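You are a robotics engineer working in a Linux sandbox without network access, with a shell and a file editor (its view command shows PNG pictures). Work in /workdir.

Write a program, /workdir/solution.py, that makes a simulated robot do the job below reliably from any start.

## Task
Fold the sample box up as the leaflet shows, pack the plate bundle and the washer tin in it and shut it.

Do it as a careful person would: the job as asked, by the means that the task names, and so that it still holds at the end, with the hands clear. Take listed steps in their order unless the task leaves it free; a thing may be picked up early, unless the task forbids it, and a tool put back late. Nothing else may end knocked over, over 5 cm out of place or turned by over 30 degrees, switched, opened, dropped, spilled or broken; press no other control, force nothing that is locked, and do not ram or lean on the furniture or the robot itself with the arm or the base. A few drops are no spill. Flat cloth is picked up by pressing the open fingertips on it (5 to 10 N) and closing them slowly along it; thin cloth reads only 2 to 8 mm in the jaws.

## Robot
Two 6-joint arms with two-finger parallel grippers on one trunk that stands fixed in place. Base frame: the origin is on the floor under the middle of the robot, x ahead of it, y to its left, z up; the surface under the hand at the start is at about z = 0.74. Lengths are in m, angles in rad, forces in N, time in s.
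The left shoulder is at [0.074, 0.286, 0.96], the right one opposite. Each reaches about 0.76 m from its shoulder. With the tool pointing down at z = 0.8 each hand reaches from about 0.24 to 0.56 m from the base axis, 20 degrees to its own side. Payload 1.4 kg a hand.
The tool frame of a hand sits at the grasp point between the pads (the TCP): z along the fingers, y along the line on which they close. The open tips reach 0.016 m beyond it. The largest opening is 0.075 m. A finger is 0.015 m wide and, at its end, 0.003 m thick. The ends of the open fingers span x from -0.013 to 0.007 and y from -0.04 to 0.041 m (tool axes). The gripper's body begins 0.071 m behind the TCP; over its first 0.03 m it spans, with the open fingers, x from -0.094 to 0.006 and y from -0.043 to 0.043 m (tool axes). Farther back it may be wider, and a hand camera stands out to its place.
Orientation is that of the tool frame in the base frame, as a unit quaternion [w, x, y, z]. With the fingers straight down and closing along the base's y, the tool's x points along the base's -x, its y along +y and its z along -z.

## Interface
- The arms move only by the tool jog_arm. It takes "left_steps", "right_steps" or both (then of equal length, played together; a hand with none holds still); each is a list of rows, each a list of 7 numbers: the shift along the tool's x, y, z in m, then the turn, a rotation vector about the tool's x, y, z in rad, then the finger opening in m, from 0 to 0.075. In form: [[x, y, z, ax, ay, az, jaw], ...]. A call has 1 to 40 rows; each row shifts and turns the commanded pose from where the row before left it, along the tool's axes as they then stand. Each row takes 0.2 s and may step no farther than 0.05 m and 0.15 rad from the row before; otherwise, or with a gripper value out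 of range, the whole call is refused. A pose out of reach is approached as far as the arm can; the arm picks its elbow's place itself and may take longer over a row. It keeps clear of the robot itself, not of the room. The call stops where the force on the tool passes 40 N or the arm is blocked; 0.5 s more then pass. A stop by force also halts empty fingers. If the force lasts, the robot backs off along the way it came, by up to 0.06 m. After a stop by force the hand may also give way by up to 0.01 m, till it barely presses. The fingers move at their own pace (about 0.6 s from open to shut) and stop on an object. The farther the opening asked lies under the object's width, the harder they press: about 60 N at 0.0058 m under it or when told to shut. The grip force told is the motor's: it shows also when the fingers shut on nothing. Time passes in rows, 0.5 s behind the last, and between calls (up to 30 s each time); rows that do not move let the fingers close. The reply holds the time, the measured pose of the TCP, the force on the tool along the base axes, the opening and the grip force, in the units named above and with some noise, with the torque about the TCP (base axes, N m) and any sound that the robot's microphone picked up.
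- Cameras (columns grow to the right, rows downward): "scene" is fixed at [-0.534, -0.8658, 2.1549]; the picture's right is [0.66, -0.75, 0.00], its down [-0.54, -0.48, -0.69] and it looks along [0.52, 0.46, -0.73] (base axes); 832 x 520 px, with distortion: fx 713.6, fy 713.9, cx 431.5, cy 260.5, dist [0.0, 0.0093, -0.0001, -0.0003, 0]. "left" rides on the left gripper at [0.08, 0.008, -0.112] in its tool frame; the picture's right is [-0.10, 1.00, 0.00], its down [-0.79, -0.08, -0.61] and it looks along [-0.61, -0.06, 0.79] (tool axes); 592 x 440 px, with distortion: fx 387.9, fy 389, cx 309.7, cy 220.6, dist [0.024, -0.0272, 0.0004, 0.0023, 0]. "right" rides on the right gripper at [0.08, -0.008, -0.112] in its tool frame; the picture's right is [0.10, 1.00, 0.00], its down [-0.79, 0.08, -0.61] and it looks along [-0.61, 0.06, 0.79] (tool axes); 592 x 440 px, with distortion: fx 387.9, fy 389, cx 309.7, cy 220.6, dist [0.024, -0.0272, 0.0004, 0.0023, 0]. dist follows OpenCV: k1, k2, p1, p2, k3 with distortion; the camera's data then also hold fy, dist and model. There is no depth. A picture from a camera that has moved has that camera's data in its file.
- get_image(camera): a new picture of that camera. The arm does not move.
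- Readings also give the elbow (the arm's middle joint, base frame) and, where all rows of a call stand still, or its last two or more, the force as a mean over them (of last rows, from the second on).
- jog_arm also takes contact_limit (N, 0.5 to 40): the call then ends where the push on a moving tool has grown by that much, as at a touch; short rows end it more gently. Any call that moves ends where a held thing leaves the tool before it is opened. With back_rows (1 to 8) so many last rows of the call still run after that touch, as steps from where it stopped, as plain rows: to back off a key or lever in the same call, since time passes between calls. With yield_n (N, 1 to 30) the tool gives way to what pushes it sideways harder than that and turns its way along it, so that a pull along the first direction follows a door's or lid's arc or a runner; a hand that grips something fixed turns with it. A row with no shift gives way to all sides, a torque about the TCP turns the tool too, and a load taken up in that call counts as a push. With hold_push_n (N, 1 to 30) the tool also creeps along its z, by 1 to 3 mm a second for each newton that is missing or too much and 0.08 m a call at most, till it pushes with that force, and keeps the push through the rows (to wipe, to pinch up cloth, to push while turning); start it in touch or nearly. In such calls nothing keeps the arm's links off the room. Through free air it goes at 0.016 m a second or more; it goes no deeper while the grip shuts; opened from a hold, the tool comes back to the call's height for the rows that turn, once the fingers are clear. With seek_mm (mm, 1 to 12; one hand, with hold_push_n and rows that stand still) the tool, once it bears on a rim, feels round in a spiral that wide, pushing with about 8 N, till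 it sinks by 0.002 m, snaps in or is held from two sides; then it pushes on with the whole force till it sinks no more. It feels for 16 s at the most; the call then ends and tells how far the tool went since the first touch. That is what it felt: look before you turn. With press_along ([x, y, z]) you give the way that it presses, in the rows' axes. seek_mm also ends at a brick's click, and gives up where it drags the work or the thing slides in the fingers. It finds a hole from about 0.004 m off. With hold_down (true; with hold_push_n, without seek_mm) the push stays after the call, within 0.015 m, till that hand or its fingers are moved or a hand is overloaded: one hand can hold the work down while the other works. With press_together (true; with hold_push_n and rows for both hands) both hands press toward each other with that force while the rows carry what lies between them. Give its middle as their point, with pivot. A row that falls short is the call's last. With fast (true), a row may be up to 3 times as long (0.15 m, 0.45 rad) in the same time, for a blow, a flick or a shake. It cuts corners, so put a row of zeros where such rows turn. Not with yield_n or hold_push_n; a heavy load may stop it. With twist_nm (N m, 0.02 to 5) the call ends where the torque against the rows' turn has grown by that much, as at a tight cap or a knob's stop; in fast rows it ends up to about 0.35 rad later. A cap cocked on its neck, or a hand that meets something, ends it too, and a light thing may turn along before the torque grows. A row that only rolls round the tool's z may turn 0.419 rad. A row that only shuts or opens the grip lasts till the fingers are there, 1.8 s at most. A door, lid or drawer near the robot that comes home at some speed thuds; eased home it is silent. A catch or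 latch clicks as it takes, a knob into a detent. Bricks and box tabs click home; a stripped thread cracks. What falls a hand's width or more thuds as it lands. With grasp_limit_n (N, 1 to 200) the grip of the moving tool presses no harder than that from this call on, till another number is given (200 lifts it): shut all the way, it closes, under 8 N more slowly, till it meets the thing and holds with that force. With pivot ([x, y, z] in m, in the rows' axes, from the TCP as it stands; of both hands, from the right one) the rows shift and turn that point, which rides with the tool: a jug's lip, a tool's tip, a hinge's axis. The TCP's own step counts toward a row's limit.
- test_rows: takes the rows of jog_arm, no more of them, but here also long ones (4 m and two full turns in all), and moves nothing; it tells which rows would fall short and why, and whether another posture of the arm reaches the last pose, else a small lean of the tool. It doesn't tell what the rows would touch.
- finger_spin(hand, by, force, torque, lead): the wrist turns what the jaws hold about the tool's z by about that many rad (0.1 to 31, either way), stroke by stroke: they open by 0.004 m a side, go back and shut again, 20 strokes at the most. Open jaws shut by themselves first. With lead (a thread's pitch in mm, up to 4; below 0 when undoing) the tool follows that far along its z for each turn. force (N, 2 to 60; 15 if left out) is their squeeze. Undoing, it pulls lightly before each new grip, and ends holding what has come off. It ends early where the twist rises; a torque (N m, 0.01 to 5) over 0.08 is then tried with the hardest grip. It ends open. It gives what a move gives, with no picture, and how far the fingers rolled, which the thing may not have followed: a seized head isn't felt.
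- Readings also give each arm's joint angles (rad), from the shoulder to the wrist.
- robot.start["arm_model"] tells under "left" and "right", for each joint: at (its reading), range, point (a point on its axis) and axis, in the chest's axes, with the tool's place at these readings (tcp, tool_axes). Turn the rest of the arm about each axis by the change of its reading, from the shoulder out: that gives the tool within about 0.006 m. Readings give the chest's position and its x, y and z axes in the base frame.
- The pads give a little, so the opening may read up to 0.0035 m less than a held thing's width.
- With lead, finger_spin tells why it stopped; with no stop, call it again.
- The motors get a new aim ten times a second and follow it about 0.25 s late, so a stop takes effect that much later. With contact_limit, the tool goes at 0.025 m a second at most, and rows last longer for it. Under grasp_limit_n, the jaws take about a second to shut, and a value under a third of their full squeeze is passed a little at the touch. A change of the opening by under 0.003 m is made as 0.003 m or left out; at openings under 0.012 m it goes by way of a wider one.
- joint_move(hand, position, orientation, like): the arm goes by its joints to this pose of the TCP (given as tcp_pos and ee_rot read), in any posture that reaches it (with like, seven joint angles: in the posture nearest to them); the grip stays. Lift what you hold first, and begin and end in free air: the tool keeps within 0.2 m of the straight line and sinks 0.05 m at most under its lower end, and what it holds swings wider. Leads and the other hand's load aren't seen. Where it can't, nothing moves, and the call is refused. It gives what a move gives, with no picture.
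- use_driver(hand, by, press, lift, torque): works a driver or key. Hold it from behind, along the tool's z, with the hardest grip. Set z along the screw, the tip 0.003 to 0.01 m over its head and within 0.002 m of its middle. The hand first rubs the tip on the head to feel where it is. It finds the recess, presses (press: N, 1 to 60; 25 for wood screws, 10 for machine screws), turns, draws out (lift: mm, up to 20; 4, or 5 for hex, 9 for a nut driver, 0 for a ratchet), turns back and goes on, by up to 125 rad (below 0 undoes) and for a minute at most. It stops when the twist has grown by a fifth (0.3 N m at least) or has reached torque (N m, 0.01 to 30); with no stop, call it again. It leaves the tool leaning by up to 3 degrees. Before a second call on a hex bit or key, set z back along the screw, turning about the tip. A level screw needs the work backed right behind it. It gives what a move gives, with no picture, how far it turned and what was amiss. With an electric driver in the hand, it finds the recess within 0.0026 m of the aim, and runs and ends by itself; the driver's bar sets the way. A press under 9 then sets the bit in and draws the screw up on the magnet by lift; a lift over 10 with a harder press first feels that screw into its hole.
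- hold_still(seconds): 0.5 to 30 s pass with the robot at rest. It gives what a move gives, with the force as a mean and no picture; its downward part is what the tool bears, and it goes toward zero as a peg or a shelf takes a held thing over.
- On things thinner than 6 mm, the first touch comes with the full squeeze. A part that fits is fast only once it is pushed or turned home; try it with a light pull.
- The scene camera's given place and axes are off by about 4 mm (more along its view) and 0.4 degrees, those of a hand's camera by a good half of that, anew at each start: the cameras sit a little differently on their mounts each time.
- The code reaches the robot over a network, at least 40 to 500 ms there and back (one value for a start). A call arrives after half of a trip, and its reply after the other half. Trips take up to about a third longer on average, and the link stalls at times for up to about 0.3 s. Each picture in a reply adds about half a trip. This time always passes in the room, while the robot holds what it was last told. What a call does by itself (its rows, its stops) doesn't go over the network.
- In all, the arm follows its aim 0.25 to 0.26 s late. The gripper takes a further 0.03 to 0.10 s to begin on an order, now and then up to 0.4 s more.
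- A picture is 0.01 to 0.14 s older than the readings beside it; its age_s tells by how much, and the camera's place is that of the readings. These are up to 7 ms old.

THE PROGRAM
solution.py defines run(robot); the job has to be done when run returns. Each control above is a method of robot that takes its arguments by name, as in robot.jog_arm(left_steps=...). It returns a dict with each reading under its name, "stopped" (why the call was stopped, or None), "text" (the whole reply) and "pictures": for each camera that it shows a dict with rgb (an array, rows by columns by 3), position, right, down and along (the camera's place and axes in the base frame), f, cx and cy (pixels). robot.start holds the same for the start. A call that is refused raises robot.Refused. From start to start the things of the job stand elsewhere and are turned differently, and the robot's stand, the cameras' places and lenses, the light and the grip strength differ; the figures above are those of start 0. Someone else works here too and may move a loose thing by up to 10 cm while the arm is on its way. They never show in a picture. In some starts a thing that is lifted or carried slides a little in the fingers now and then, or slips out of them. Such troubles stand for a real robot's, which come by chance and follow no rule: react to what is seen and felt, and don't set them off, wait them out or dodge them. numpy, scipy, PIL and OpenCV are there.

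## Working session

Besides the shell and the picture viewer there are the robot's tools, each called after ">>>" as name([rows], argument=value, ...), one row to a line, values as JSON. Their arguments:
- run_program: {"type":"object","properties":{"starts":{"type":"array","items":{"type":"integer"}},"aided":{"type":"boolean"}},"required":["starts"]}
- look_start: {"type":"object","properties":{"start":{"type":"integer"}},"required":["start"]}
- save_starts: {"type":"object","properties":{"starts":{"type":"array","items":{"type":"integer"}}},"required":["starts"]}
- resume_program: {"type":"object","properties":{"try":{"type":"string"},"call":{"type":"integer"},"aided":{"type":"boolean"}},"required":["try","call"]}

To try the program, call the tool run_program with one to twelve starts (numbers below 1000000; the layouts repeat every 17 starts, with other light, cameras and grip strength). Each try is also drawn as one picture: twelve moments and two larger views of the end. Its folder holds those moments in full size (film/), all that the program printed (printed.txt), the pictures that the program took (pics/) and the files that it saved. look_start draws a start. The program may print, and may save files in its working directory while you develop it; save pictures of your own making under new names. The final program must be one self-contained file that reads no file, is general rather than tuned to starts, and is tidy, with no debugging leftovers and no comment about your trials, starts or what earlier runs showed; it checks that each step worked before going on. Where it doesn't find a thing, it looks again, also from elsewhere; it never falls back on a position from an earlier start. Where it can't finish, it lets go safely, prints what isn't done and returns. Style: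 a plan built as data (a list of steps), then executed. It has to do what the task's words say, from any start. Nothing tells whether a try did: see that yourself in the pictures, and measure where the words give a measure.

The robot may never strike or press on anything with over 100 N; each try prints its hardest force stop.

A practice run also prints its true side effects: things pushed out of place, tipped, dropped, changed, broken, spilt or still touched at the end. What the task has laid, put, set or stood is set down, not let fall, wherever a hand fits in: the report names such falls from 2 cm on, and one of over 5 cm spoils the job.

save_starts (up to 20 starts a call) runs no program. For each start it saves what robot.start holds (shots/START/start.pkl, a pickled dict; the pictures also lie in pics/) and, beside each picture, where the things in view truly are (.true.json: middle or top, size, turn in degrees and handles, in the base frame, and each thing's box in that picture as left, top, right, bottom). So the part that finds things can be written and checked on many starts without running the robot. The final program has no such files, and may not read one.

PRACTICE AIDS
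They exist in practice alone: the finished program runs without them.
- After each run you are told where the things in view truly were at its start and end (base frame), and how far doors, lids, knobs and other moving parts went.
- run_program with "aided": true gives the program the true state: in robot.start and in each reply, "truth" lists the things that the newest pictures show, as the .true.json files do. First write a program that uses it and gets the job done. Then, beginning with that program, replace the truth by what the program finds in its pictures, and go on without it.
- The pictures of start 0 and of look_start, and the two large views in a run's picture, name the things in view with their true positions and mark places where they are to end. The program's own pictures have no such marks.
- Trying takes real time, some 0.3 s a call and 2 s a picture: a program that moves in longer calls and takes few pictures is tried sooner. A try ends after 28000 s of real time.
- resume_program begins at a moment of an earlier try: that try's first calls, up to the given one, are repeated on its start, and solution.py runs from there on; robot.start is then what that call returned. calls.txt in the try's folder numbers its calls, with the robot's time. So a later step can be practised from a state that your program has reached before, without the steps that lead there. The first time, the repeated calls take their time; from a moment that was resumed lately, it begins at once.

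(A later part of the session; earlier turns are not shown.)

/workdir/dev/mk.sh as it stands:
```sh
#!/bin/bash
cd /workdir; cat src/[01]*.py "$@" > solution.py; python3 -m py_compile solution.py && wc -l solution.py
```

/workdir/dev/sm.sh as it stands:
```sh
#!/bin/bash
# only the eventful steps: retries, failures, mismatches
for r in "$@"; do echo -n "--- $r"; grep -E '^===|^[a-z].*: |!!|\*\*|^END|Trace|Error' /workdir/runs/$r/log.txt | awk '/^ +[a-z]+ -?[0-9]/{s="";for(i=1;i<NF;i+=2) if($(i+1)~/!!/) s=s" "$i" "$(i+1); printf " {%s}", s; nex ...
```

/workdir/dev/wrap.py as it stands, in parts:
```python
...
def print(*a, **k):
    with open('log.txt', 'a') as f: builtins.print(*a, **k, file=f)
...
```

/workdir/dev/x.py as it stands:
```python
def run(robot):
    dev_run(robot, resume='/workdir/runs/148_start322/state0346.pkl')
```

View /workdir/v/m.png

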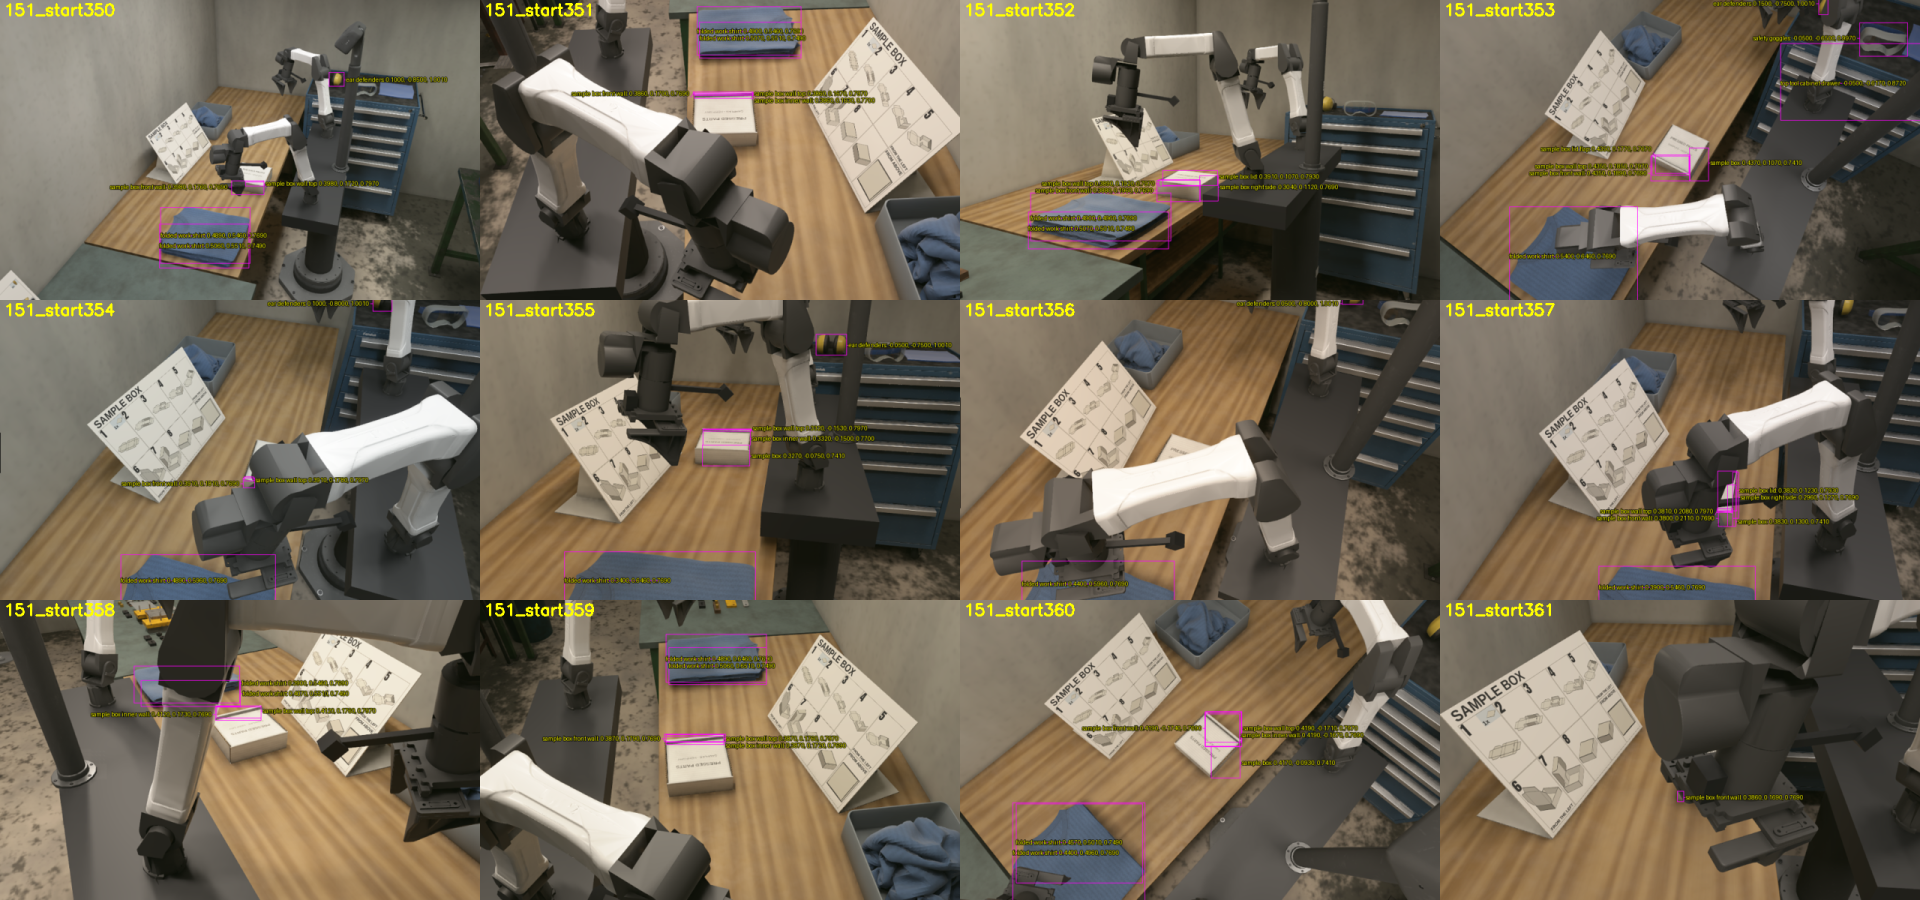

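```bash
cd /workdir; tail -32 runs/151_start361/calls.txt | cut -c1-150; ls runs/151_start361/pics/*.png | tail -22 | xargs -n1 basename | tr '\n' ' '; grep -il -E "thud|slip|left the tool" runs/151_start*/calls.txt runs/151_start*/printed.txt
```

```text
325 977.2 s get_image
326 981.7 s jog_arm
327 982.5 s jog_arm
328 982.7 s get_image
329 985.0 s jog_arm
330 987.4 s jog_arm
331 989.5 s jog_arm
332 993.9 s jog_arm
333 994.0 s get_image
334 997.6 s jog_arm
335 999.5 s jog_arm
336 1001.5 s jog_arm
337 1005.9 s jog_arm
338 1009.7 s jog_arm
339 1009.8 s get_image
340 1014.2 s jog_arm
341 1019.2 s jog_arm
342 1019.4 s get_image
343 1019.6 s get_image
344 1023.7 s jog_arm
345 1026.8 s jog_arm
346 1026.9 s get_image
347 1027.1 s get_image
348 1036.0 s jog_arm
349 1043.4 s jog_arm
350 1047.9 s jog_arm
351 1048.0 s get_image
352 1048.2 s get_image
353 1049.4 s jog_arm
354 1049.5 s get_image
355 1049.7 s get_image
356 1055.4 s jog_arm
346_left.png 348_left.png 352_right.png 353_left.png 355_right.png 358_right.png 364_right.png 370_left.png 373_left.png 374_right.png 376_right.png 379_right.png 385_right.png 391_left.png 394_left.png 395_right.png 398_right.png 399_left.png 404_right.png 405_left.png 407_right.png 408_left.png 
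```

```bash
cd /workdir; sed -n '731,776p' solution.py | cut -c1-170; grep -n "class Sight" -A16 solution.py | cut -c1-170
```

```text
# ---------------------------------------------------------------- seeing the things to pack

Item = namedtuple('Item', 'across length weight turns pattern')


def ring(radius, z):
    turns = np.linspace(0, 2 * np.pi, 20, endpoint=False)
    return np.c_[radius * np.cos(turns), radius * np.sin(turns), np.full(20, z)]


def plate_pattern():
    band, body = grid([-0.003, 0.003], np.linspace(-0.021, 0.021, 5), [0.014]), grid([-0.037, -0.011, 0.011, 0.037], [-0.021, 0, 0.021], [0.012])
    beside = np.vstack([grid([-0.033, -0.015, 0.015, 0.033], [-0.029, 0.029], [0.009]), grid([-0.046, 0.046], [-0.016, 0.016], [0.009])])
    return [('blue', band, 0.6 / len(band)), ('plain', body, 0.25 / len(body)), ('blue', body, -0.6 / len(body)), ('plain', beside, -0.15 / len(beside))]


ITEMS = {'plate bundle': Item(0.047, 0.08, 3.8, np.arange(0, np.pi, 0.26), plate_pattern()),
         'washer tin': Item(0.054, 0.054, 1.0, [0.0], [('red', ring(0.024, 0.014), 0.05), ('red', ring(0.032, 0.014), -0.05)])}


def is_round(name):
    return len(ITEMS[name].turns) == 1


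def item_outline(name, T):
    item = ITEMS[name]
    return apply(T, ring(item.across / 2, 0) if is_round(name) else grid(*(np.linspace(-0.5, 0.5, 4) * size for size in (item.length, item.across)), [0]))


def spot_item(name, sights, near=None):
    """Where one of these pictures shows an item, anywhere or near a place; None if none does."""
    item, best = ITEMS[name], (0.55, None)
    xs, ys = (np.arange(0.12, 0.8, 0.006), np.arange(-0.65, 0.65, 0.006)) if near is None else near[:2, None] + np.arange(-0.13, 0.13, 0.004)
    for sight in sights:
        layer, middles = item.pattern[0][0], grid(xs, ys)
        seeds = cv2.dilate(sight.layers[layer], np.ones((5, 5)))
        points = np.c_[middles, np.full(len(middles), TABLE + 0.014)] + item.pattern[0][1][2] * [1, 1, 0]
        middles = middles[pick(seeds, sight.pixels(points)) > 0.5]
        if len(middles):
            places = np.vstack([np.c_[middles, np.full(len(middles), turn)] for turn in item.turns])
            places = around(best_place(sight, item.pattern, places)[1], 0.008, 0.001, 0 if is_round(name) else 0.2, 0.025)
            scores = sight.match(item.pattern, places)
            if scores.max() > best[0]:
                best = scores.max(), places[scores > scores.max() - 0.02].mean(0)
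    return best[1]

524:class Sight:
525-    """A hand's picture, with what its colours say: card (+1) or wood (-1), blue, red, and how card-like each pixel is."""
526-
527-    def __init__(self, belief, hand, picture, white, jaw, hiding):
528-        self.belief, self.hand, self.picture = belief, hand, picture
529-        self.q = ik(hand, camera_pose(picture) @ inv(belief.mount[hand]))[0]
530-        arms = np.vstack([hiding, belief.body(hand, self.q, jaw)[-len(FOREARM) - len(UPPER_ARM):]])
531-        self.free = unhidden(picture, placed(inv(self.camera()), arms), belief.lens(hand), jaw)
532-        rgb = cv2.GaussianBlur(picture['rgb'].astype(np.float32), (0, 0), 0.9)
533-        r, g, b = np.moveaxis(np.log((rgb + 10) / (white + 10)).astype(np.float32), -1, 0)
534-        red, blue = ramp(r - g - 0.6 * np.maximum(g - b, 0), 0.18, 0.42), ramp(b - r, 0.25, 0.5)
535-        wood = ramp(r - b, 0.3, 0.45) * (1 - red) * ramp(r, -1.2, -1.0)
536-        card = ramp(np.abs(r - b), 0.35, 0.2) * ramp(g, -1.15, -0.95)
537-        self.layers = {'plain': (card - wood) * self.free, 'red': red * self.free, 'blue': blue * self.free}
538-        self.likeness = 0.5 * g - np.abs(r - b)
539-        self.steps = oriented_steps([g, r - b], self.free)
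540-
```

```bash
cd /workdir; cat > dev/packed.py <<'EOF'
import sys, glob, cv2, numpy as np
def lab(im,t):
    im=cv2.resize(im,(320,238),interpolation=cv2.INTER_AREA); cv2.putText(im,t,(4,16),0,0.5,(0,255,255),1); return im
tiles=[]
for r in sys.argv[1:]:
    fs=sorted(glob.glob(f'/workdir/runs/{r}/pics/*_left.png')+glob.glob(f'/workdir/runs/{r}/pics/*_right.png'),key=lambda f:int(f.split('/')[-1].split('_')[0]))
    def score(f):
        b,g,rr=np.moveaxis(np.log(cv2.GaussianBlur(cv2.imread(f),(0,0),1)[60:380,100:500].astype(np.float32)+10),-1,0)
        return min(((rr-g-0.6*np.maximum(g-b,0))>0.35).sum(),((b-rr)>0.3).sum())
    a=max(fs[-10:-4],key=score)
    def bright(f):
        b,g,rr=np.moveaxis(np.log(cv2.imread(f)[60:380,100:500].astype(np.float32)+10),-1,0)
        return ((abs(rr-b)<0.3)&(g>4.8)).sum()
    z=max(fs[-4:],key=bright)
    tiles.append(np.hstack([lab(cv2.imread(f),r[-3:]+' '+f.split('/')[-1][:-4]) for f in (a,z)]))
tiles+=[tiles[0]*0]*(-len(tiles)%3)
cv2.imwrite('/workdir/v/m.png',np.vstack([np.hstack(tiles[i:i+3]) for i in range(0,len(tiles),3)]))
EOF
python3 dev/packed.py $(cd runs; ls -d 151_start*)
```

```text
(no output)
```

View /workdir/v/m.png

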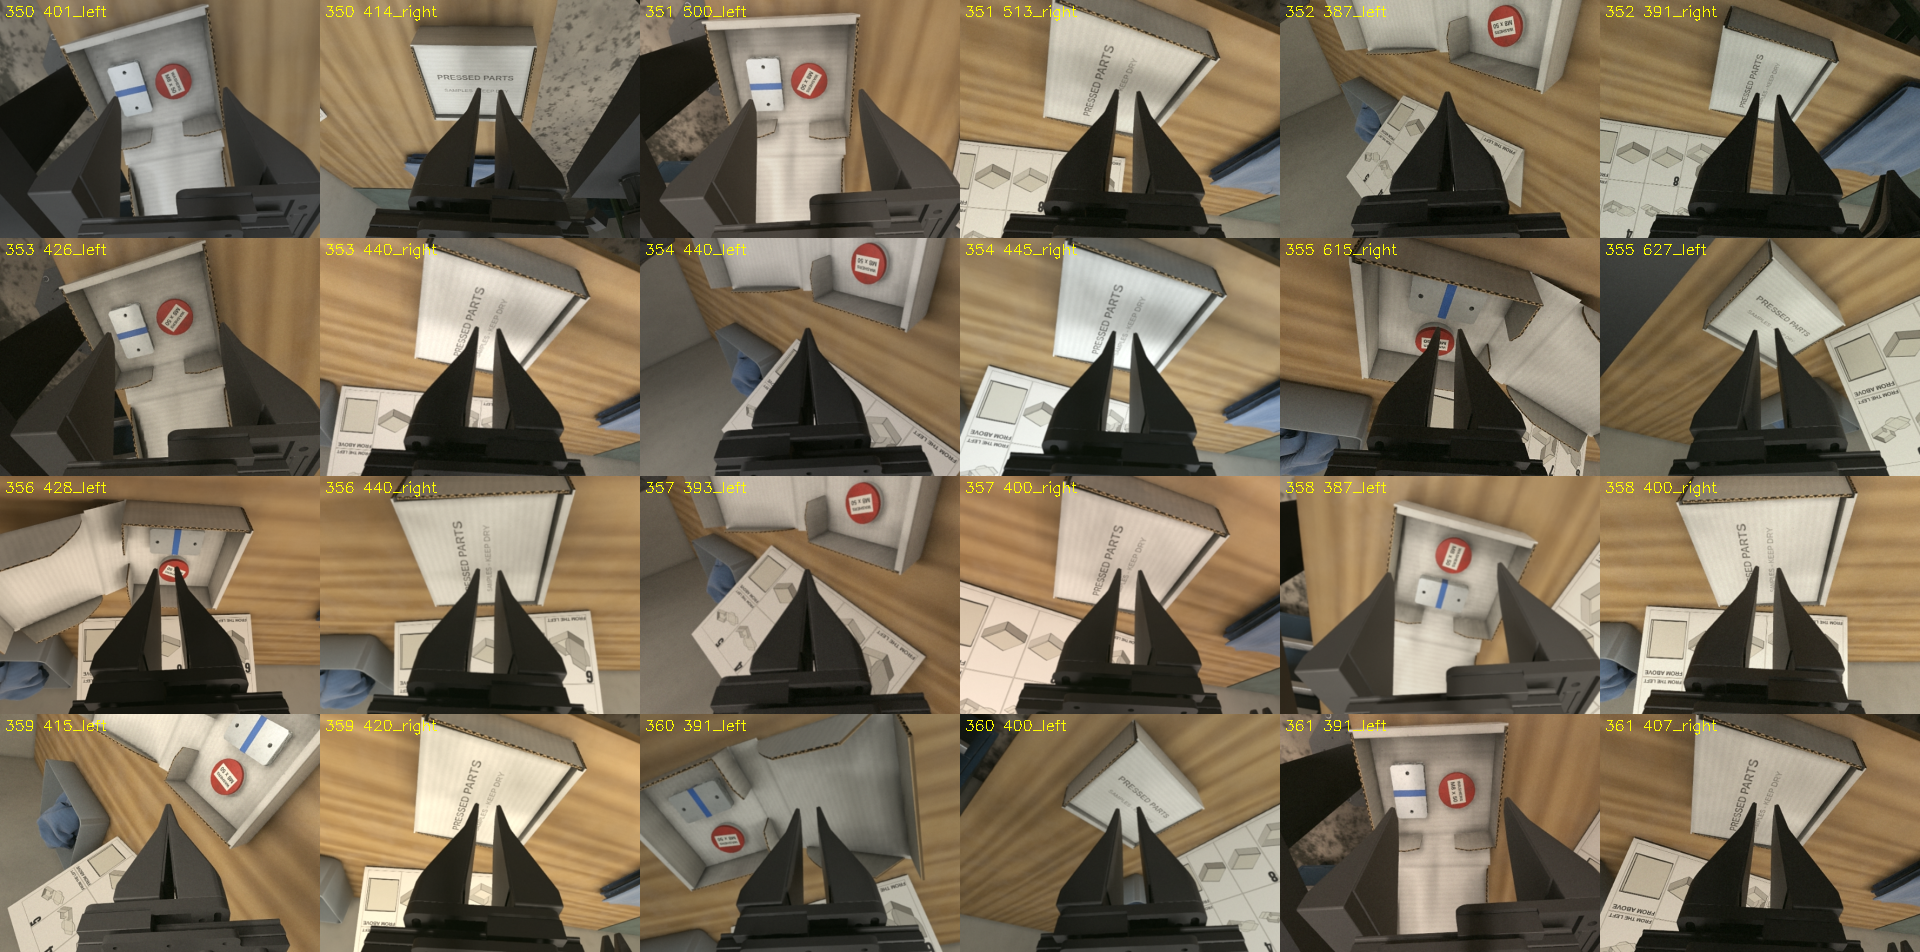

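```bash
cd /workdir; python3 - <<'EOF'
import glob, cv2, numpy as np
rows=[]
for r in ('352','354','357'):
    fs=sorted(glob.glob(f'/workdir/runs/151_start{r}/pics/*_left.png')+glob.glob(f'/workdir/runs/151_start{r}/pics/*_right.png'),key=lambda f:int(f.split('/')[-1].split('_')[0]))
    t=[]
    for f in fs[-10:-6]:
        im=cv2.resize(cv2.imread(f),(320,238),interpolation=cv2.INTER_AREA); cv2.putText(im,r+' '+f.split('/')[-1][:-4],(4,16),0,0.5,(0,255,255),1); t.append(im)
    rows.append(np.hstack(t))
cv2.imwrite('v/m.png',np.vstack(rows))
EOF
grep -n -E "joint_move" runs/151_start351/calls.txt | awk '{printf "%s ", $0}' | sed 's/ s joint_move//g' | cut -c1-600; echo; sed -n '/^def fits/,/^$/p' solution.py; sed -n '/^def evidence/,/^$/p' solution.py
```

```text
1:1 0.8 2:2 1.6 89:89 237.0 90:90 237.8 122:122 330.3 123:123 331.1 132:132 349.0 133:133 349.8 142:142 367.8 143:143 368.6 176:176 449.6 177:177 450.4 186:186 467.3 187:187 468.1 196:196 485.9 197:197 486.8 232:232 589.0 233:233 589.8 234:234 590.6 235:235 591.4 398:398 1126.2 399:399 1127.0 

def fits(fit, share):
    return fit is not None and fit.found.sum() >= max(20, share * fit.shown.sum())

def evidence(sight, view, shape):
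    """How plainly each cut edge and bent crease should show in a picture, and how surely a step shows there."""
    points, _, along, poses = edge_points(view, shape)
    pixels, depth = project(sight.picture, points), np.maximum(points[..., 2], 1e-3)
    tangent = project(sight.picture, points + 0.007 * along) - pixels
    direction = np.round(np.arctan2(-tangent[..., 0], tangent[..., 1]) * 8 / np.pi).astype(int) % 8
    bends = np.abs(np.stack(np.broadcast_arrays(*(shape[name] for name in CREASES)), -1))[..., EDGE_CREASE]
    clear = (depth > 0.04) & (first_hits(poses, points / depth[..., None], EDGE_OWNER) > depth - 0.004) & pick(sight.free, pixels)
    plainly = clear * np.where(EDGE_CUT, 1, 0.5 * ramp(bends, 20, 45)) * ramp(np.linalg.norm(tangent, axis=-1), 0, 8)
    return plainly, np.take_along_axis(pick(sight.steps, pixels), direction[..., None], -1)[..., 0]
```

View /workdir/v/m.png

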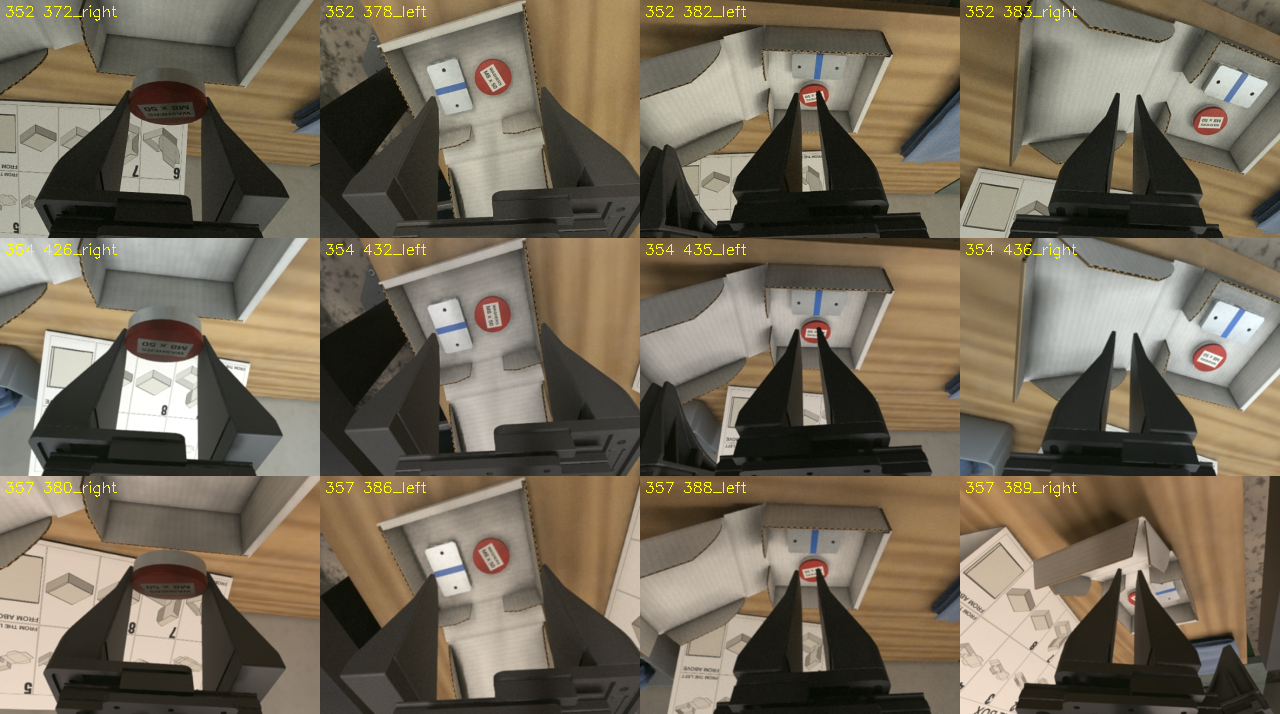

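```bash
cd /workdir; python3 - <<'EOF'
import glob, cv2, json, numpy as np
r='runs/151_start351'
calls=[l.split() for l in open(r+'/calls.txt') if l.split() and l.split()[0].isdigit()]
fs=sorted([f for f in glob.glob(r+'/pics/*.png') if not f.split('/')[-1].startswith('000')],key=lambda f:int(f.split('/')[-1].split('_')[0]))
gi=[int(c[0]) for c in calls if 'get_image' in c]
print(len(fs),len(gi))
m=dict(zip(gi,fs)); t=[]
for c in (89,122,132,142,176,186,196,398):
    k=max(g for g in gi if g<c); im=cv2.resize(cv2.imread(m[k]),(400,297),interpolation=cv2.INTER_AREA); cv2.putText(im,f'{k} '+m[k].split('/')[-1],(4,16),0,0.5,(0,255,255),1); t.append(im)
cv2.imwrite('v/m.png',np.vstack([np.hstack(t[:4]),np.hstack(t[4:])]))
EOF
```

```text
159 159
```

View /workdir/v/m.png

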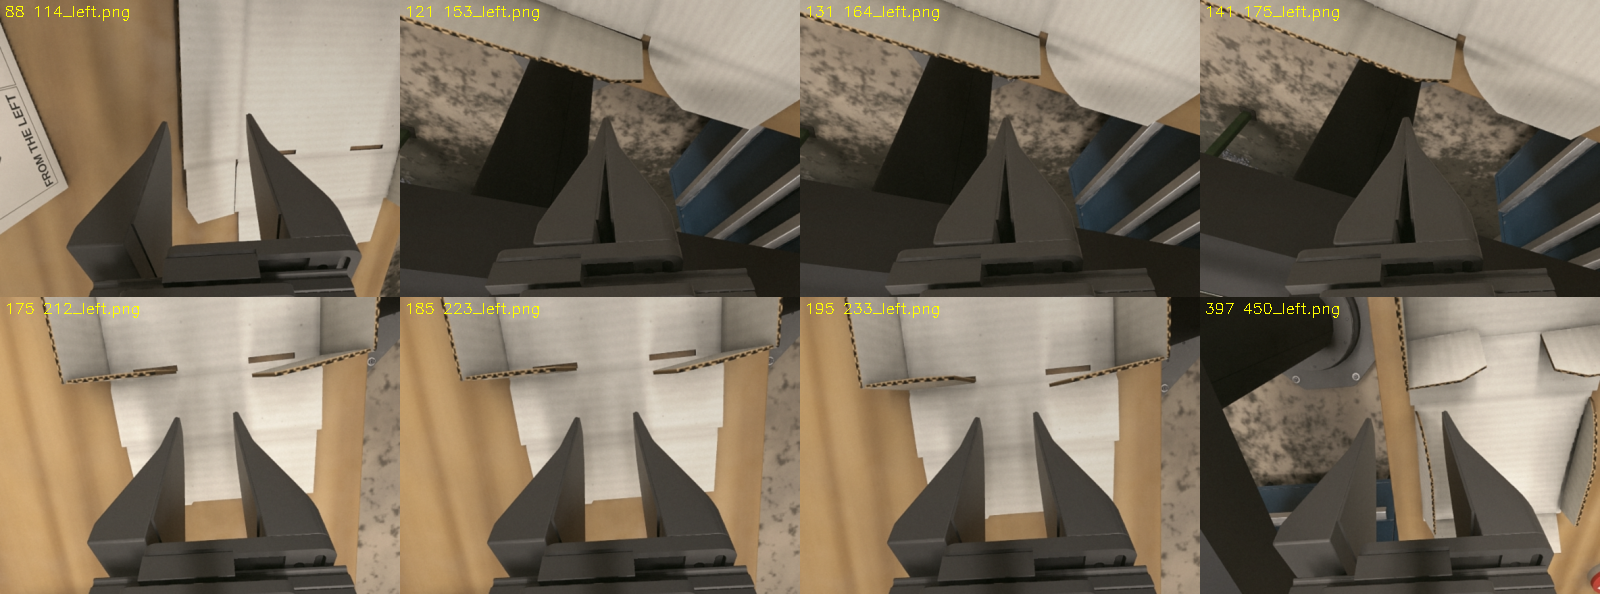

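```bash
cd /workdir; cat dev/full.py; grep -n "def dev_run" -A28 dev/wrap.py | cut -c1-170; sed -n '/    def register/,/    def likeliest/p' solution.py | cut -c1-170; cat dev/pic.py | head -30
```

```text
def run(robot): dev_run(robot)
119:def dev_run(robot, stop=None, resume=None, tries=None):
120-    robot = Counter(robot); plan = logged_plan(stop); first = 0
121-    if tries: plan = [s._replace(tries=tries) for s in plan]
122-    if resume:
123-        job, title = load_state(robot, resume); first = [s.title for s in plan].index(title)
124-    else: job = Job(robot)
125-    undone = None
126-    try:
127-        for step in plan[first:]:
128-            if step.title == stop: job.take_stock(); save_state(job, stop); break
129-            if not job.achieve(step, plan) and not step.can_wait: undone = step.title; break
130-        with suppress(Failure): job.planner.travel(PARK)
131-    except Enough: pass
132-    except Exception: print(traceback.format_exc()); undone = 'CRASH'
133-    print('END', undone, '%.0fs' % robot.t); builtins.print('END', undone)
134-WATCH = []
135-def peek(rig, hands, label=''):
136-    t = {}
137-    for c in list(hands) + ['scene']:
138-        t.update(things(rig.robot.get_image(camera=c))); A = truth_angles(t, rig.belief.sense)
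139-        if all(n in A for n in WATCH): break
140-    print('        ~#%d' % rig.robot.n, label, ' '.join('%s %s' % (ab(n), '%.0f' % A[n] if n in A else '?') for n in WATCH), 'tilt', t.get('sample box', {}).get('tilt
141-def watch(*names, hands=None):
142-    WATCH[:] = names
143-    def move(self, ways, **k):
144-        for aims in zip(*ways.values()):
145-            move_logged(self, {h: [a] for h, a in zip(ways, aims)}, **k); peek(self, ways)
146-    def grip(self, hand, *a, **k):
147-        w = grip_logged(self, hand, *a, **k); peek(self, [hand]); return w
    def register(self, sight, share=0.55):
        """Learns from a picture, if the box's edges in it fit."""
        fit = self.fit(sight)
        if fits(fit, share):
            self.belief.learn(self.belief.difference(sight.hand, sight.q, fit.view, fit.creases), fit.information)
        return fit

    def agreement(self, sights, strictness=1):
        """Learns from the pictures; gives the edge points found in them less so many times those missed."""
        return sum((1 + strictness) * fit.found.sum() - strictness * fit.shown.sum() for fit in map(self.register, sights) if fit)

    def likeliest(self, trial, guesses):
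import sys, glob, json, pickle, numpy as np
def pic(run, n, js={}):
    if run not in js: js[run]={f:json.load(open(f)) for f in sorted(glob.glob(f'/workdir/runs/{run}/pics/*.json')) if 'true' not in f and 'scene' not in f}
    d=pickle.load(open(f'/workdir/runs/{run}/sight{n:04d}.pkl','rb'))
    return d, min(js[run],key=lambda f:np.linalg.norm(np.array(js[run][f]['position'])-d['picture']['position'])).replace('.json','.png')
if __name__=='__main__': print(*[pic(sys.argv[1],int(n))[1] for n in sys.argv[2:]])
```

```bash
cd /workdir; cat src/04_belief.py | cut -c1-170
```

```text
# ---------------------------------------------------------------- what is known about the arms, the cameras and the box

def read_pose(reading, hand):
    w, x, y, z = reading[hand + '_ee_rot']
    return pose(Rotation.from_quat([x, y, z, w]).as_matrix(), reading[hand + '_tcp_pos'])


def camera_pose(picture):
    return pose(frame(picture['along'], np.asarray(picture['right'])), picture['position'])


def slope(function, x):
    values = function(np.vstack([x, x + 1e-6 * np.eye(len(x))]))
    return values[0], (values[1:] - values[0]).T / 1e-6


class Belief:
    """A Kalman filter over the box's place, each arm's errors (stand, joint zeros, flex under load, camera mount, and
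    a rest that holds only near the last look) and the box's creases."""

    ARM = np.r_[[0.002] * 3, [0.005] * 3, [0.035] * 6, FLEX * [0, 1, 1, 0.4, 0.4, 0], [0.002] * 3, [0.004] * 3,
                [0.0011] * 3, [0.0035] * 3]
    AT = {'left': 3, 'right': 33, 'creases': 63}

    def __init__(self, start):
        self.x = np.zeros(63 + len(CREASES))
        self.P = np.diag(np.r_[0.1, 0.1, 0.3, self.ARM, self.ARM, [0.005] * len(CREASES)] ** 2)
        self.looked = {h: ik(h, read_pose(start, h))[0] for h in SIDE}
        self.mount = {h: inv(read_pose(start, h)) @ camera_pose(start['pictures'][h]) for h in SIDE}
        self.sense, self.fixed, self.rests = 1.0, [], ['base']

    @property
    def lies_on(self):
        """The likeliest of the panels that the box may rest on."""
        return self.rests[0]

    @property
    def creases(self):
        return self.x[self.AT['creases']:].copy()

    @property
    def shape(self):
        return dict(zip(CREASES, np.degrees(self.creases)), held=self.lies_on)

    def box(self, x=None):
        """The box's pose; with the lid to the robot's left, its frame is a mirrored one."""
        return on_table((self.x if x is None else x)[..., :3]) * [self.sense, 1, 1, 1]

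    def nearness(self, hand, q):
        return np.exp(-np.linalg.norm((q - self.looked[hand]) * [1, 1, 1, 0.7, 0.7, 0.3], axis=-1) / 0.8)

    def tool(self, hand, q, x=None):
        """Where the tool truly is when the joints read q."""
        p = (self.x if x is None else x)[..., self.AT[hand]:]
        T = fk(hand, q + p[..., 6:12] - (FLEX + p[..., 12:18]) * weight_torques(chain(hand, q)))
        return twist(p[..., :6], shoulder(hand)) @ T @ small(p[..., 24:30] * self.nearness(hand, q)[..., None])

    def body(self, hand, q, jaw):
        """The arm's true shape when the joints read q."""
        return arm_balls(hand, ik(hand, self.tool(hand, q))[0], jaw)

    def joints(self, hand, T):
        """The readings at which the tool truly has the pose T, and their margin to the limits."""
        aim = T
        for _ in range(3):
            q = ik(hand, aim)[0]
            aim = aim @ inv(self.tool(hand, q)) @ T
        return ik(hand, aim)

    def lens(self, hand, x=None):
        """A hand's camera in its tool's frame."""
        return self.mount[hand] @ small((self.x if x is None else x)[..., self.AT[hand] + 18:self.AT[hand] + 24])

    def camera(self, hand, q, x=None):
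        return self.tool(hand, q, x) @ self.lens(hand, x)

    def view(self, hand, q, x=None):
        """The box's pose in a camera's frame."""
        return inv(self.camera(hand, q, x)) @ self.box(x)

    def move_on(self, hand, q):
        """Lets the local rest fade for a look from a new posture."""
        k, near = slice(self.AT[hand] + 24, self.AT[hand] + 30), min(self.nearness(hand, q), 0.97)
        self.x[k] *= near
        self.P[k] *= near
        self.P[:, k] *= near
        self.P[k, k] += np.diag((1 - near ** 2) * self.ARM[24:] ** 2)
        self.looked[hand] = q

    def loosen(self, shift, turn, bend=0.0):
        """The box may have moved and its creases may have given."""
        self.P += np.diag(np.r_[shift, shift, turn, np.zeros(60), bend * ~np.isin(CREASES, self.fixed)] ** 2)

    def reset(self, indices, values, spread):
        self.x[indices], self.P[indices], self.P[:, indices] = values, 0, 0
        self.P[indices, indices] = np.square(spread)

    def place(self, place, shift=0.015, turn=0.05):
        self.reset([0, 1, 2], place, [shift, shift, turn])

    def assume(self, shape, spread=0.07):
        free = [name for name in shape if name not in self.fixed]
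        self.reset([self.AT['creases'] + CREASES.index(name) for name in free], np.radians([shape[name] for name in free]), spread)

    def fix(self, shape):
        """These creases are locked from now on."""
        self.assume(shape, 0.015)
        self.fixed += list(shape)

    def difference(self, hand, q, view, creases):
        """The function of the state that tells how far a camera's view and the creases are from these."""
        return lambda x: np.concatenate([as_vector(inv(view) @ self.view(hand, q, x)), x[..., self.AT['creases']:] - creases], -1)

    def spread(self, hand, q):
        """The covariance of a camera's view of the box and of the creases."""
        J = slope(self.difference(hand, q, self.view(hand, q), 0.0), self.x)[1]
        return J @ self.P @ J.T

    def learn(self, function, information):
        """Takes in that function(state) is zero, with this inverse covariance."""
        x = self.x
        for _ in range(3):
            miss, J = slope(function, x)
            gain = self.P @ J.T @ information @ np.linalg.inv(np.eye(len(miss)) + J @ self.P @ J.T @ information)
            x = self.x - gain @ (miss + J @ (self.x - x))
        self.x, P = x, self.P - gain @ J @ self.P
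        self.P = (P + P.T) / 2
```

```bash
cd /workdir; echo "def run(robot): dev_run(robot, stop='roll the front wall over')" > dev/x.py; dev/mk.sh dev/wrap.py dev/x.py; sed -n '/^class Eyes/,/    def register/p' src/08_eyes.py | cut -c1-170; sed -n '/def survey/,/def find_item/p' src/08_eyes.py | cut -c1-170 | head -60
```

```text
2522 solution.py
class Eyes:
    """Keeps the belief and the map up with what the hands' cameras see."""

    def __init__(self, rig, planner):
        self.rig, self.belief, self.planner, self.room = rig, rig.belief, planner, planner.room
        self.white, self.blind = {}, {h: Blind(rig.robot.start['pictures'][h], self.belief.lens(h), WATCHING_JAW) for h in SIDE}

    def sight(self, hand):
        picture = self.rig.robot.get_image(camera=hand)['pictures'][hand]
        if hand not in self.white:
            self.white[hand] = white_of(picture)
        hiding = self.planner.resting(OTHER[hand])
        if self.rig.carrying == hand:
            hiding = np.vstack([hiding, placed(self.rig.tool(hand), row_of_balls([-0.016, 0, 0.01], [0.016, 0, 0.01], 0.025, 0.025, 3))])
        return Sight(self.belief, hand, picture, self.white[hand], self.rig.opening(hand), hiding)

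    def visit(self, views):
        """Takes a picture for each of {hand: (point, view)}."""
        aims = {}
        for hand, view in views.items():
            aims[hand] = self.planner.viewpoint(hand, *view, aims.get(OTHER[hand]))
        self.planner.travel(aims)
        return [self.sight(hand) for hand in views]

    def box_ends(self):
        """The end of the box that is each hand's."""
        lid = apply(panel_poses(self.belief.shape)['lid'], [0, 0.21, 0])
        return dict(zip(SIDE, sorted(apply(self.belief.box(), np.array([[0, -0.05, 0.01], lid * [1, 0.9, 0.6]])), key=lambda p: -p[1])))

    def watch(self, names, known):
        """Takes the two pictures that add most to what is known of each panel, above all of these."""
        belief, aims, poses = self.belief, {}, panel_poses(self.belief.shape)
        weights = np.where(np.isin(list(PANELS), carried_by(names, belief.lies_on)), 2.0, 0.6) + 5 * np.isin(list(PANELS), names)
        middle = np.mean([apply(poses[name], np.r_[PANELS[name].outline.mean(0), 0]) for name in names or ['base']], 0)
        for hand, end in sorted(self.box_ends().items(), key=lambda pair: np.linalg.norm(pair[1] - apply(belief.box(), middle))):
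            targets = np.repeat([end, apply(belief.box(), middle)], len(WATCHES), 0)
            T, q, cost = self.planner.viewpoints(hand, targets, np.tile(WATCHES, (2, 1)), WATCHING_JAW, aims.get(OTHER[hand]))
            cost += 0.3 * np.linalg.norm(q - self.rig.q[hand], axis=1)
            free = np.argsort(cost)[:80]
            gains = telling_edges(self.blind[hand], inv(T[free] @ belief.lens(hand)) @ belief.box(), belief.shape)
            best = (cost[free] + np.exp(-(known + gains) / 8) @ weights).argmin()
            aims[hand] = Aim(T[free[best]], WATCHING_JAW) if cost[free[best]] < IMPOSSIBLE else PARK[hand]
            known += gains[best]
        self.planner.travel(aims)
        return [self.sight(hand) for hand in aims]

    def fit(self, sight, unsure=()):
        self.belief.move_on(sight.hand, sight.q)
        return fit_box(sight, carried_by(unsure, self.belief.lies_on))

    def register(self, sight, share=0.55):
    def survey(self):
        """Finds the blank and the items, maps the table, and learns the arms' errors from views of the blank."""
        sights, found = self.visit(SEARCHES[0]), False
        for views in SEARCHES[1:]:
            sights += self.visit(views)
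            for sight in sights[:4] if len(sights) == 4 else ():
                learn_finger_ends(self.belief, sight.hand, sight.picture, self.rig.opening(sight.hand))
            found = found or self.find_blank(sights)
            if all([self.spot(name, sights) for name in ITEMS]) and found:
                break
        if not found:
            raise Failure('the blank is not to be seen')
        self.room.draw(sights, self.belief.box())
        for view in CALIBRATIONS:
            for sight in self.visit({hand: (end, view) for hand, end in self.box_ends().items()}):
                learn_finger_ends(self.belief, sight.hand, sight.picture, self.rig.opening(sight.hand))
                self.register(sight)
                sights.append(sight)
        for name, place in list(self.room.items.items()):
            sights += self.visit(item_view(place))
            self.spot(name, sights, place)
        self.room.draw(sights, self.belief.box())

    def find_item(self, name):
```

>>> run_program(starts=[351])

```text
start 351: the program ran to its end; ended at 567 s after 224 calls; force stops 0; side effects: none; picture: runs/152_start351/film.png
truly, at the start (base frame, m): sample box middle [0.434, 0.087, 0.741], turned -180.0 degrees; plate bundle middle [0.375, -0.301, 0.748], turned -54.0 degrees; sample box inside top [0.434, 0.085, 0.743], turned -180.0 degrees; washer tin middle [0.567, -0.323, 0.748], turned -119.0 degrees; sample box right side middle [0.32, 0.087, 0.741], turned to -0.0 degrees (shut 90.0, open 0.0); sample box right back ear middle [0.32, -0.021, 0.741], turned to 0.0 degrees (shut 90.0, open 0.0); sample box right front ear middle [0.32, 0.194, 0.741], turned to -0.0 degrees (shut 90.0, open 0.0); sample box back wall middle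 [0.434, -0.022, 0.741], turned to -0.0 degrees (shut 90.0, open 0.0); sample box front wall middle [0.434, 0.196, 0.741], turned to -0.0 degrees (shut 90.0, open 0.0); sample box wall top middle [0.434, 0.227, 0.741], turned to -0.0 degrees (shut 90.0, open 0.0); sample box inner wall middle [0.434, 0.257, 0.741], turned to -0.0 degrees (shut 90.0, open 0.0); sample box right lid wing middle [0.331, -0.13, 0.741], turned to 0.0 degrees (shut 90.0, open 0.0); sample box left side middle [0.548, 0.087, 0.741], turned to -0.0 degrees (shut 90.0, open 0.0); sample box lid middle [0.435, -0.126, 0.741], turned to 0.0 degrees (shut 90.0, open 0.0); sample box left back ear middle [0.548, -0.02, 0.741], turned to 0.0 degrees (shut 90.0, open 0.0); sample box left front ear middle [0.548, 0.195, 0.741], turned to -0.0 degrees (shut 90.0, open 0.0)
truly, at the end (base frame, m): sample box middle [0.384, 0.094, 0.742], turned -180.0 degrees; plate bundle middle [0.376, -0.343, 0.748], turned -54.0 degrees; sample box inside top [0.384, 0.092, 0.743], turned -180.0 degrees; washer tin middle [0.567, -0.323, 0.748], turned -119.0 degrees; folded work shirt middle [0.49, 0.546, 0.769], turned -89.0 degrees; folded work shirt middle [0.507, 0.551, 0.749], turned -91.0 degrees; sample box inner wall middle [0.383, 0.264, 0.754], turned to -0.0 degrees (shut 90.0, open 0.0); sample box wall top middle [0.384, 0.233, 0.75], turned to 0.7 degrees (shut 90.0, open 0.0); sample box lid flap middle [0.386, -0.219, 0.742], turned to 0.5 degrees (shut 90.0, open 0.0); sample box front wall middle [0.384, 0.203, 0.745], turned to 7.9 degrees (shut 90.0, open 0.0); sample box right front ear middle [0.318, 0.174, 0.776], turned to 85.3 degrees (shut 90.0, open 0.0); sample box left front ear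 middle [0.449, 0.172, 0.775], turned to 90.2 degrees (shut 90.0, open 0.0)
truly, parts that move: sample box right side turns from 90 (shut) to 0 (open) degrees: -0 at the start, -0.1 to 141 on the way, 73.5 at the end; sample box right back ear turns from 90 (shut) to 0 (open) degrees: 0 at the start, -12.9 to 145.5 on the way, 80.9 at the end; sample box right front ear turns from 90 (shut) to 0 (open) degrees: -0 at the start, -13 to 153.9 on the way, 85.3 at the end; sample box back wall turns from 90 (shut) to 0 (open) degrees: -0 at the start, -1.9 to 13.7 on the way, -0.4 at the end; sample box front wall turns from 90 (shut) to 0 (open) degrees: -0 at the start, -0.1 to 41.6 on the way, 7.9 at the end; sample box wall top turns from 90 (shut) to 0 (open) degrees: -0 at the start, -0 to 0.7 on the way, 0.7 at the end; sample box inner wall turns from 90 (shut) to 0 (open) degrees: -0 at the start, -0 to -0 on the way, -0 at the end; sample box right lid wing turns from 90 (shut) to 0 (open) degrees: 0 at the start, 0 to 4.1 on the way, 1.2 at the end
END None
```

```bash
cd /workdir; cp dev/final_151.py solution.py; dev/sm.sh 152_start351 | cut -c1-200; grep -E "fit #|^===" runs/152_start351/log.txt | head -75 | awk '/^===/{printf "\n%s\n",$0; next}{sub(/^ *fit /,""); sub(/ [0-9.]+s$/,""); printf "%s; ",$0}' | cut -c1-1500; echo; grep -n "def fit_box" -A48 src/05_sight.py | cut -c1-170
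```

```text
--- 152_start351
#86 223s stand second side up | the box is not where it was
#95 240s stand second side up attempt 1 | the box is not where it was
#105 259s stand second side up attempt 2
#129 330s turn near back ear in | the box is not where it was
#141 361s turn near back ear in attempt 1
#163 418s turn near front ear in | the box is not where it was
#173 436s turn near front ear in attempt 1 | the box is not where it was
#183 454s turn near front ear in attempt 2 | the box is not where it was
#193 472s turn near front ear in attempt 2
#212 522s crack front wall | END None 567s

=== #2 2s find the blank attempt 0
#9 r 129/137 [ 21.2 -14.1   2.7]; #5 l 76/77 [-20.7  -4.3  -2.4]; #6 r 86/88 [ 1.1 -0.4 -1.4]; #8 l 164/172 [-8.2 -3.8  0.4]; #8 l 164/172 [ 2.2 25.3 -0.6]; #5 l 75/77 [7.8 3.5 1. ]; #6 r 86/88 [48.6  6.2 -1. ]; #9 r 129/137 [-2.2 -0.8  1.1]; #5 l 76/77 [-3.6 16.5 -0.7]; #6 r 87/89 [24.1  4.1 -1.2]; #8 l 164/172 [-8.1 -3.9  0.2]; #9 r 129/137 [-2.6  0.1  1. ]; #8 l 51/153 [0. 0. 0.]; #5 l 39/98 [0. 0. 0.]; #6 r 40/76 [0. 0. 0.]; #9 r 52/185 [0. 0. 0.]; #5 l 34/143 [0. 0. 0.]; #6 r 17/76 [0. 0. 0.]; #8 l 32/143 [0. 0. 0.]; #9 r 35/122 [0. 0. 0.]; #6 r 24/92 [0. 0. 0.]; #5 l NONE [0. 0. 0.]; #8 l 19/131 [0. 0. 0.]; #9 r 13/132 [0. 0. 0.]; #11 l NONE [0. 0. 0.]; #12 r NONE [0. 0. 0.]; #14 l 114/136 [-5.1 10.3  8.7]; #15 r 104/111 [-0.8  5.1 -1.1]; #17 l 136/146 [3.7 2.5 1.9]; #18 r 107/124 [-1.8  1.2 -0.9]; #20 l 66/68 [2.3 3.4 1.2]; #21 r 84/97 [ 0.4  1.6 -0.5]; 
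=== #25 45s move the plate bundle aside attempt 0

=== #39 71s slide the blank into reach attempt 0
#41 l 48/57 [ 0.5 -0.   2.5]; #42 r 68/86 [-0.1  0.1 -0.2]; #45 l 156/171 [-1.7 -6.1  0.1]; #46 r 92/102 [ 0.9  2.8 -0.7]; 
=== #46 85s crack the first side attempt 0
#49 l 25/36 [ 5.4 -0.3 -0.7]; #50 r 50/51 [-1.1  2.2 -1.6]; #60 l 162/170 [ 0.8 -3.8  0. ]; #61 r 121/149 [-1.6  2.6  0.6]; 
=== #61 137s stand the first side up attempt 0
#63 l 28/48 [0. 0. 0.]; #64 r 52/59 [-1.5  2.9  0.4]; #72 l 168/179 [ 1.6  1.1 -0.1]; #73 r 154/162 [-2.3 -1.4  0.6]; 
=== #73 174s crack the second side attempt 0
#76 r 52/54 [-1.4  0.7  0.3]; #77 l 42/45 [ 3.4  2.1 -2.5]; #85 l 84/109 [-10.2  -0.1  -0.5]; #86 r 146/162 [ 6.1 -1.7 -0.6]; 
=== #86 223s stand the second side up attempt 0
#88 l NONE [0. 0. 0.]; #94 l 189/205 [ 3.8 -1.4 -0.6]; #95 r 95/122 [ 1.1 -0.   0.2]; 
=== #95 240s stand the second side up attempt 1
#98 l 19/35 [0. 0. 0.]; #104 l 192/205 [ 0.2 -0.  -0.4]; #105 r 120/128 [-0.   0.3  0.2]; 
=== #105 259s stand the second side up attempt 2
#107 l 23/38 [ 1.8 -0.1  0.5]; #108 r 74/93 [-0.9  2.2  0.5]; #117 l 75/81 [2.2 1.2 0. ]; #118 r 145/159 [-5.1  1.  -0. ]; 
=== #118 302s turn the far back ear in attempt 0
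#120 r 39/50 [ 0.2 -0.9 -0.2]; #121 l 37/37 [-0.2  1.5 -0.2]; #128 l 72/82 [2.8 2.1 0. ]; #129 r 143/160 [-5.2 -1.1  0. ]; 
=== #129 330s turn the near back ear in attempt 0
#133 l NONE [0. 0. 0.]; #140 l 180/193 [-0.6 -2.  -0.3]; 

218:def fit_box(sight, unsure=()):
219-    """Fits the camera's view of the box and the creases to the edges in a picture, leaving out the unsure panels."""
220-    belief = sight.belief
221-    view, creases, spread = sight.view(), belief.creases, belief.spread(sight.hand, sight.q)
222-    prior, change = np.linalg.inv(2 * spread), np.zeros(len(spread))
223-    doubt = np.sqrt(spread[0, 0] + spread[1, 1] + 0.04 * spread[5, 5])
224-
225-    def state(d):
226-        return view @ small(d[..., :6]), dict(zip(CREASES, np.degrees(creases + d[..., 6:]).T), held=belief.lies_on)
227-
228-    if doubt > 0.008:
229-        places = around(belief.x[:3], min(2.5 * doubt, 0.06), 0.005, min(2.5 * np.sqrt(spread[5, 5]), 0.2), 0.025)
230-        change[:6] = as_vector(inv(belief.box()) @ belief.box(best_place(sight, box_pattern(sight, view, 0.008, unsure), places)[1]))
231-    first = np.clip(2 * doubt * sight.picture['f'] / np.linalg.norm(view[:3, 3]), 8, 16)
232-    for reach in (first, first, 6, 5, 3, 3):
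233-        edges = box_edges(sight, *state(change))
234-        shown = edges.shown & sure_edges(unsure)
235-        misses, strength = steps_along(sight, edges, shown, reach)
236-        used, misses = np.flatnonzero(shown)[strength > 0.12], misses[strength > 0.12]
237-        if len(used) < 12:
238-            return None
239-        J = slope(lambda d: (project(sight.picture, edge_points(*state(d))[0][:, used]) * edges.normals[used]).sum(-1), change)[1]
240-        d = np.zeros(len(change))
241-        for scale in (reach, reach / 2, reach / 3, max(reach / 5, 1.0)):
242-            weights = np.where(EDGE_CUT[used], 1, 0.3) / (1 + ((misses - J @ d) / scale) ** 2) ** 2 / max(1, reach / 4) ** 2 / 2
243-            information = J.T @ (weights[:, None] * J)
244-            d = np.linalg.solve(information + prior, J.T @ (weights * misses) - prior @ change)
245-        change += d
246-    found = np.zeros(len(EDGE), bool)
247-    found[used] = np.abs(misses - J @ d) < 2
248-    return Fit(state(change)[0], creases + change[6:], information, found, shown)
249-
250-
251-def evidence(sight, view, shape):
252-    """How plainly each cut edge and bent crease should show in a picture, and how surely a step shows there."""
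253-    points, _, along, poses = edge_points(view, shape)
254-    pixels, depth = project(sight.picture, points), np.maximum(points[..., 2], 1e-3)
255-    tangent = project(sight.picture, points + 0.007 * along) - pixels
256-    direction = np.round(np.arctan2(-tangent[..., 0], tangent[..., 1]) * 8 / np.pi).astype(int) % 8
257-    bends = np.abs(np.stack(np.broadcast_arrays(*(shape[name] for name in CREASES)), -1))[..., EDGE_CREASE]
258-    clear = (depth > 0.04) & (first_hits(poses, points / depth[..., None], EDGE_OWNER) > depth - 0.004) & pick(sight.free, pixels)
259-    plainly = clear * np.where(EDGE_CUT, 1, 0.5 * ramp(bends, 20, 45)) * ramp(np.linalg.norm(tangent, axis=-1), 0, 8)
260-    return plainly, np.take_along_axis(pick(sight.steps, pixels), direction[..., None], -1)[..., 0]
261-
262-
263-def shape_scores(views, shape, choices, left_out):
264-    """How well the pictures {sight: view} bear out a shape with each of the choices {crease: array} for some of its creases."""
265-    scores = np.zeros(len(next(iter(choices.values()))))
266-    for first in range(0, len(scores), 40):
```

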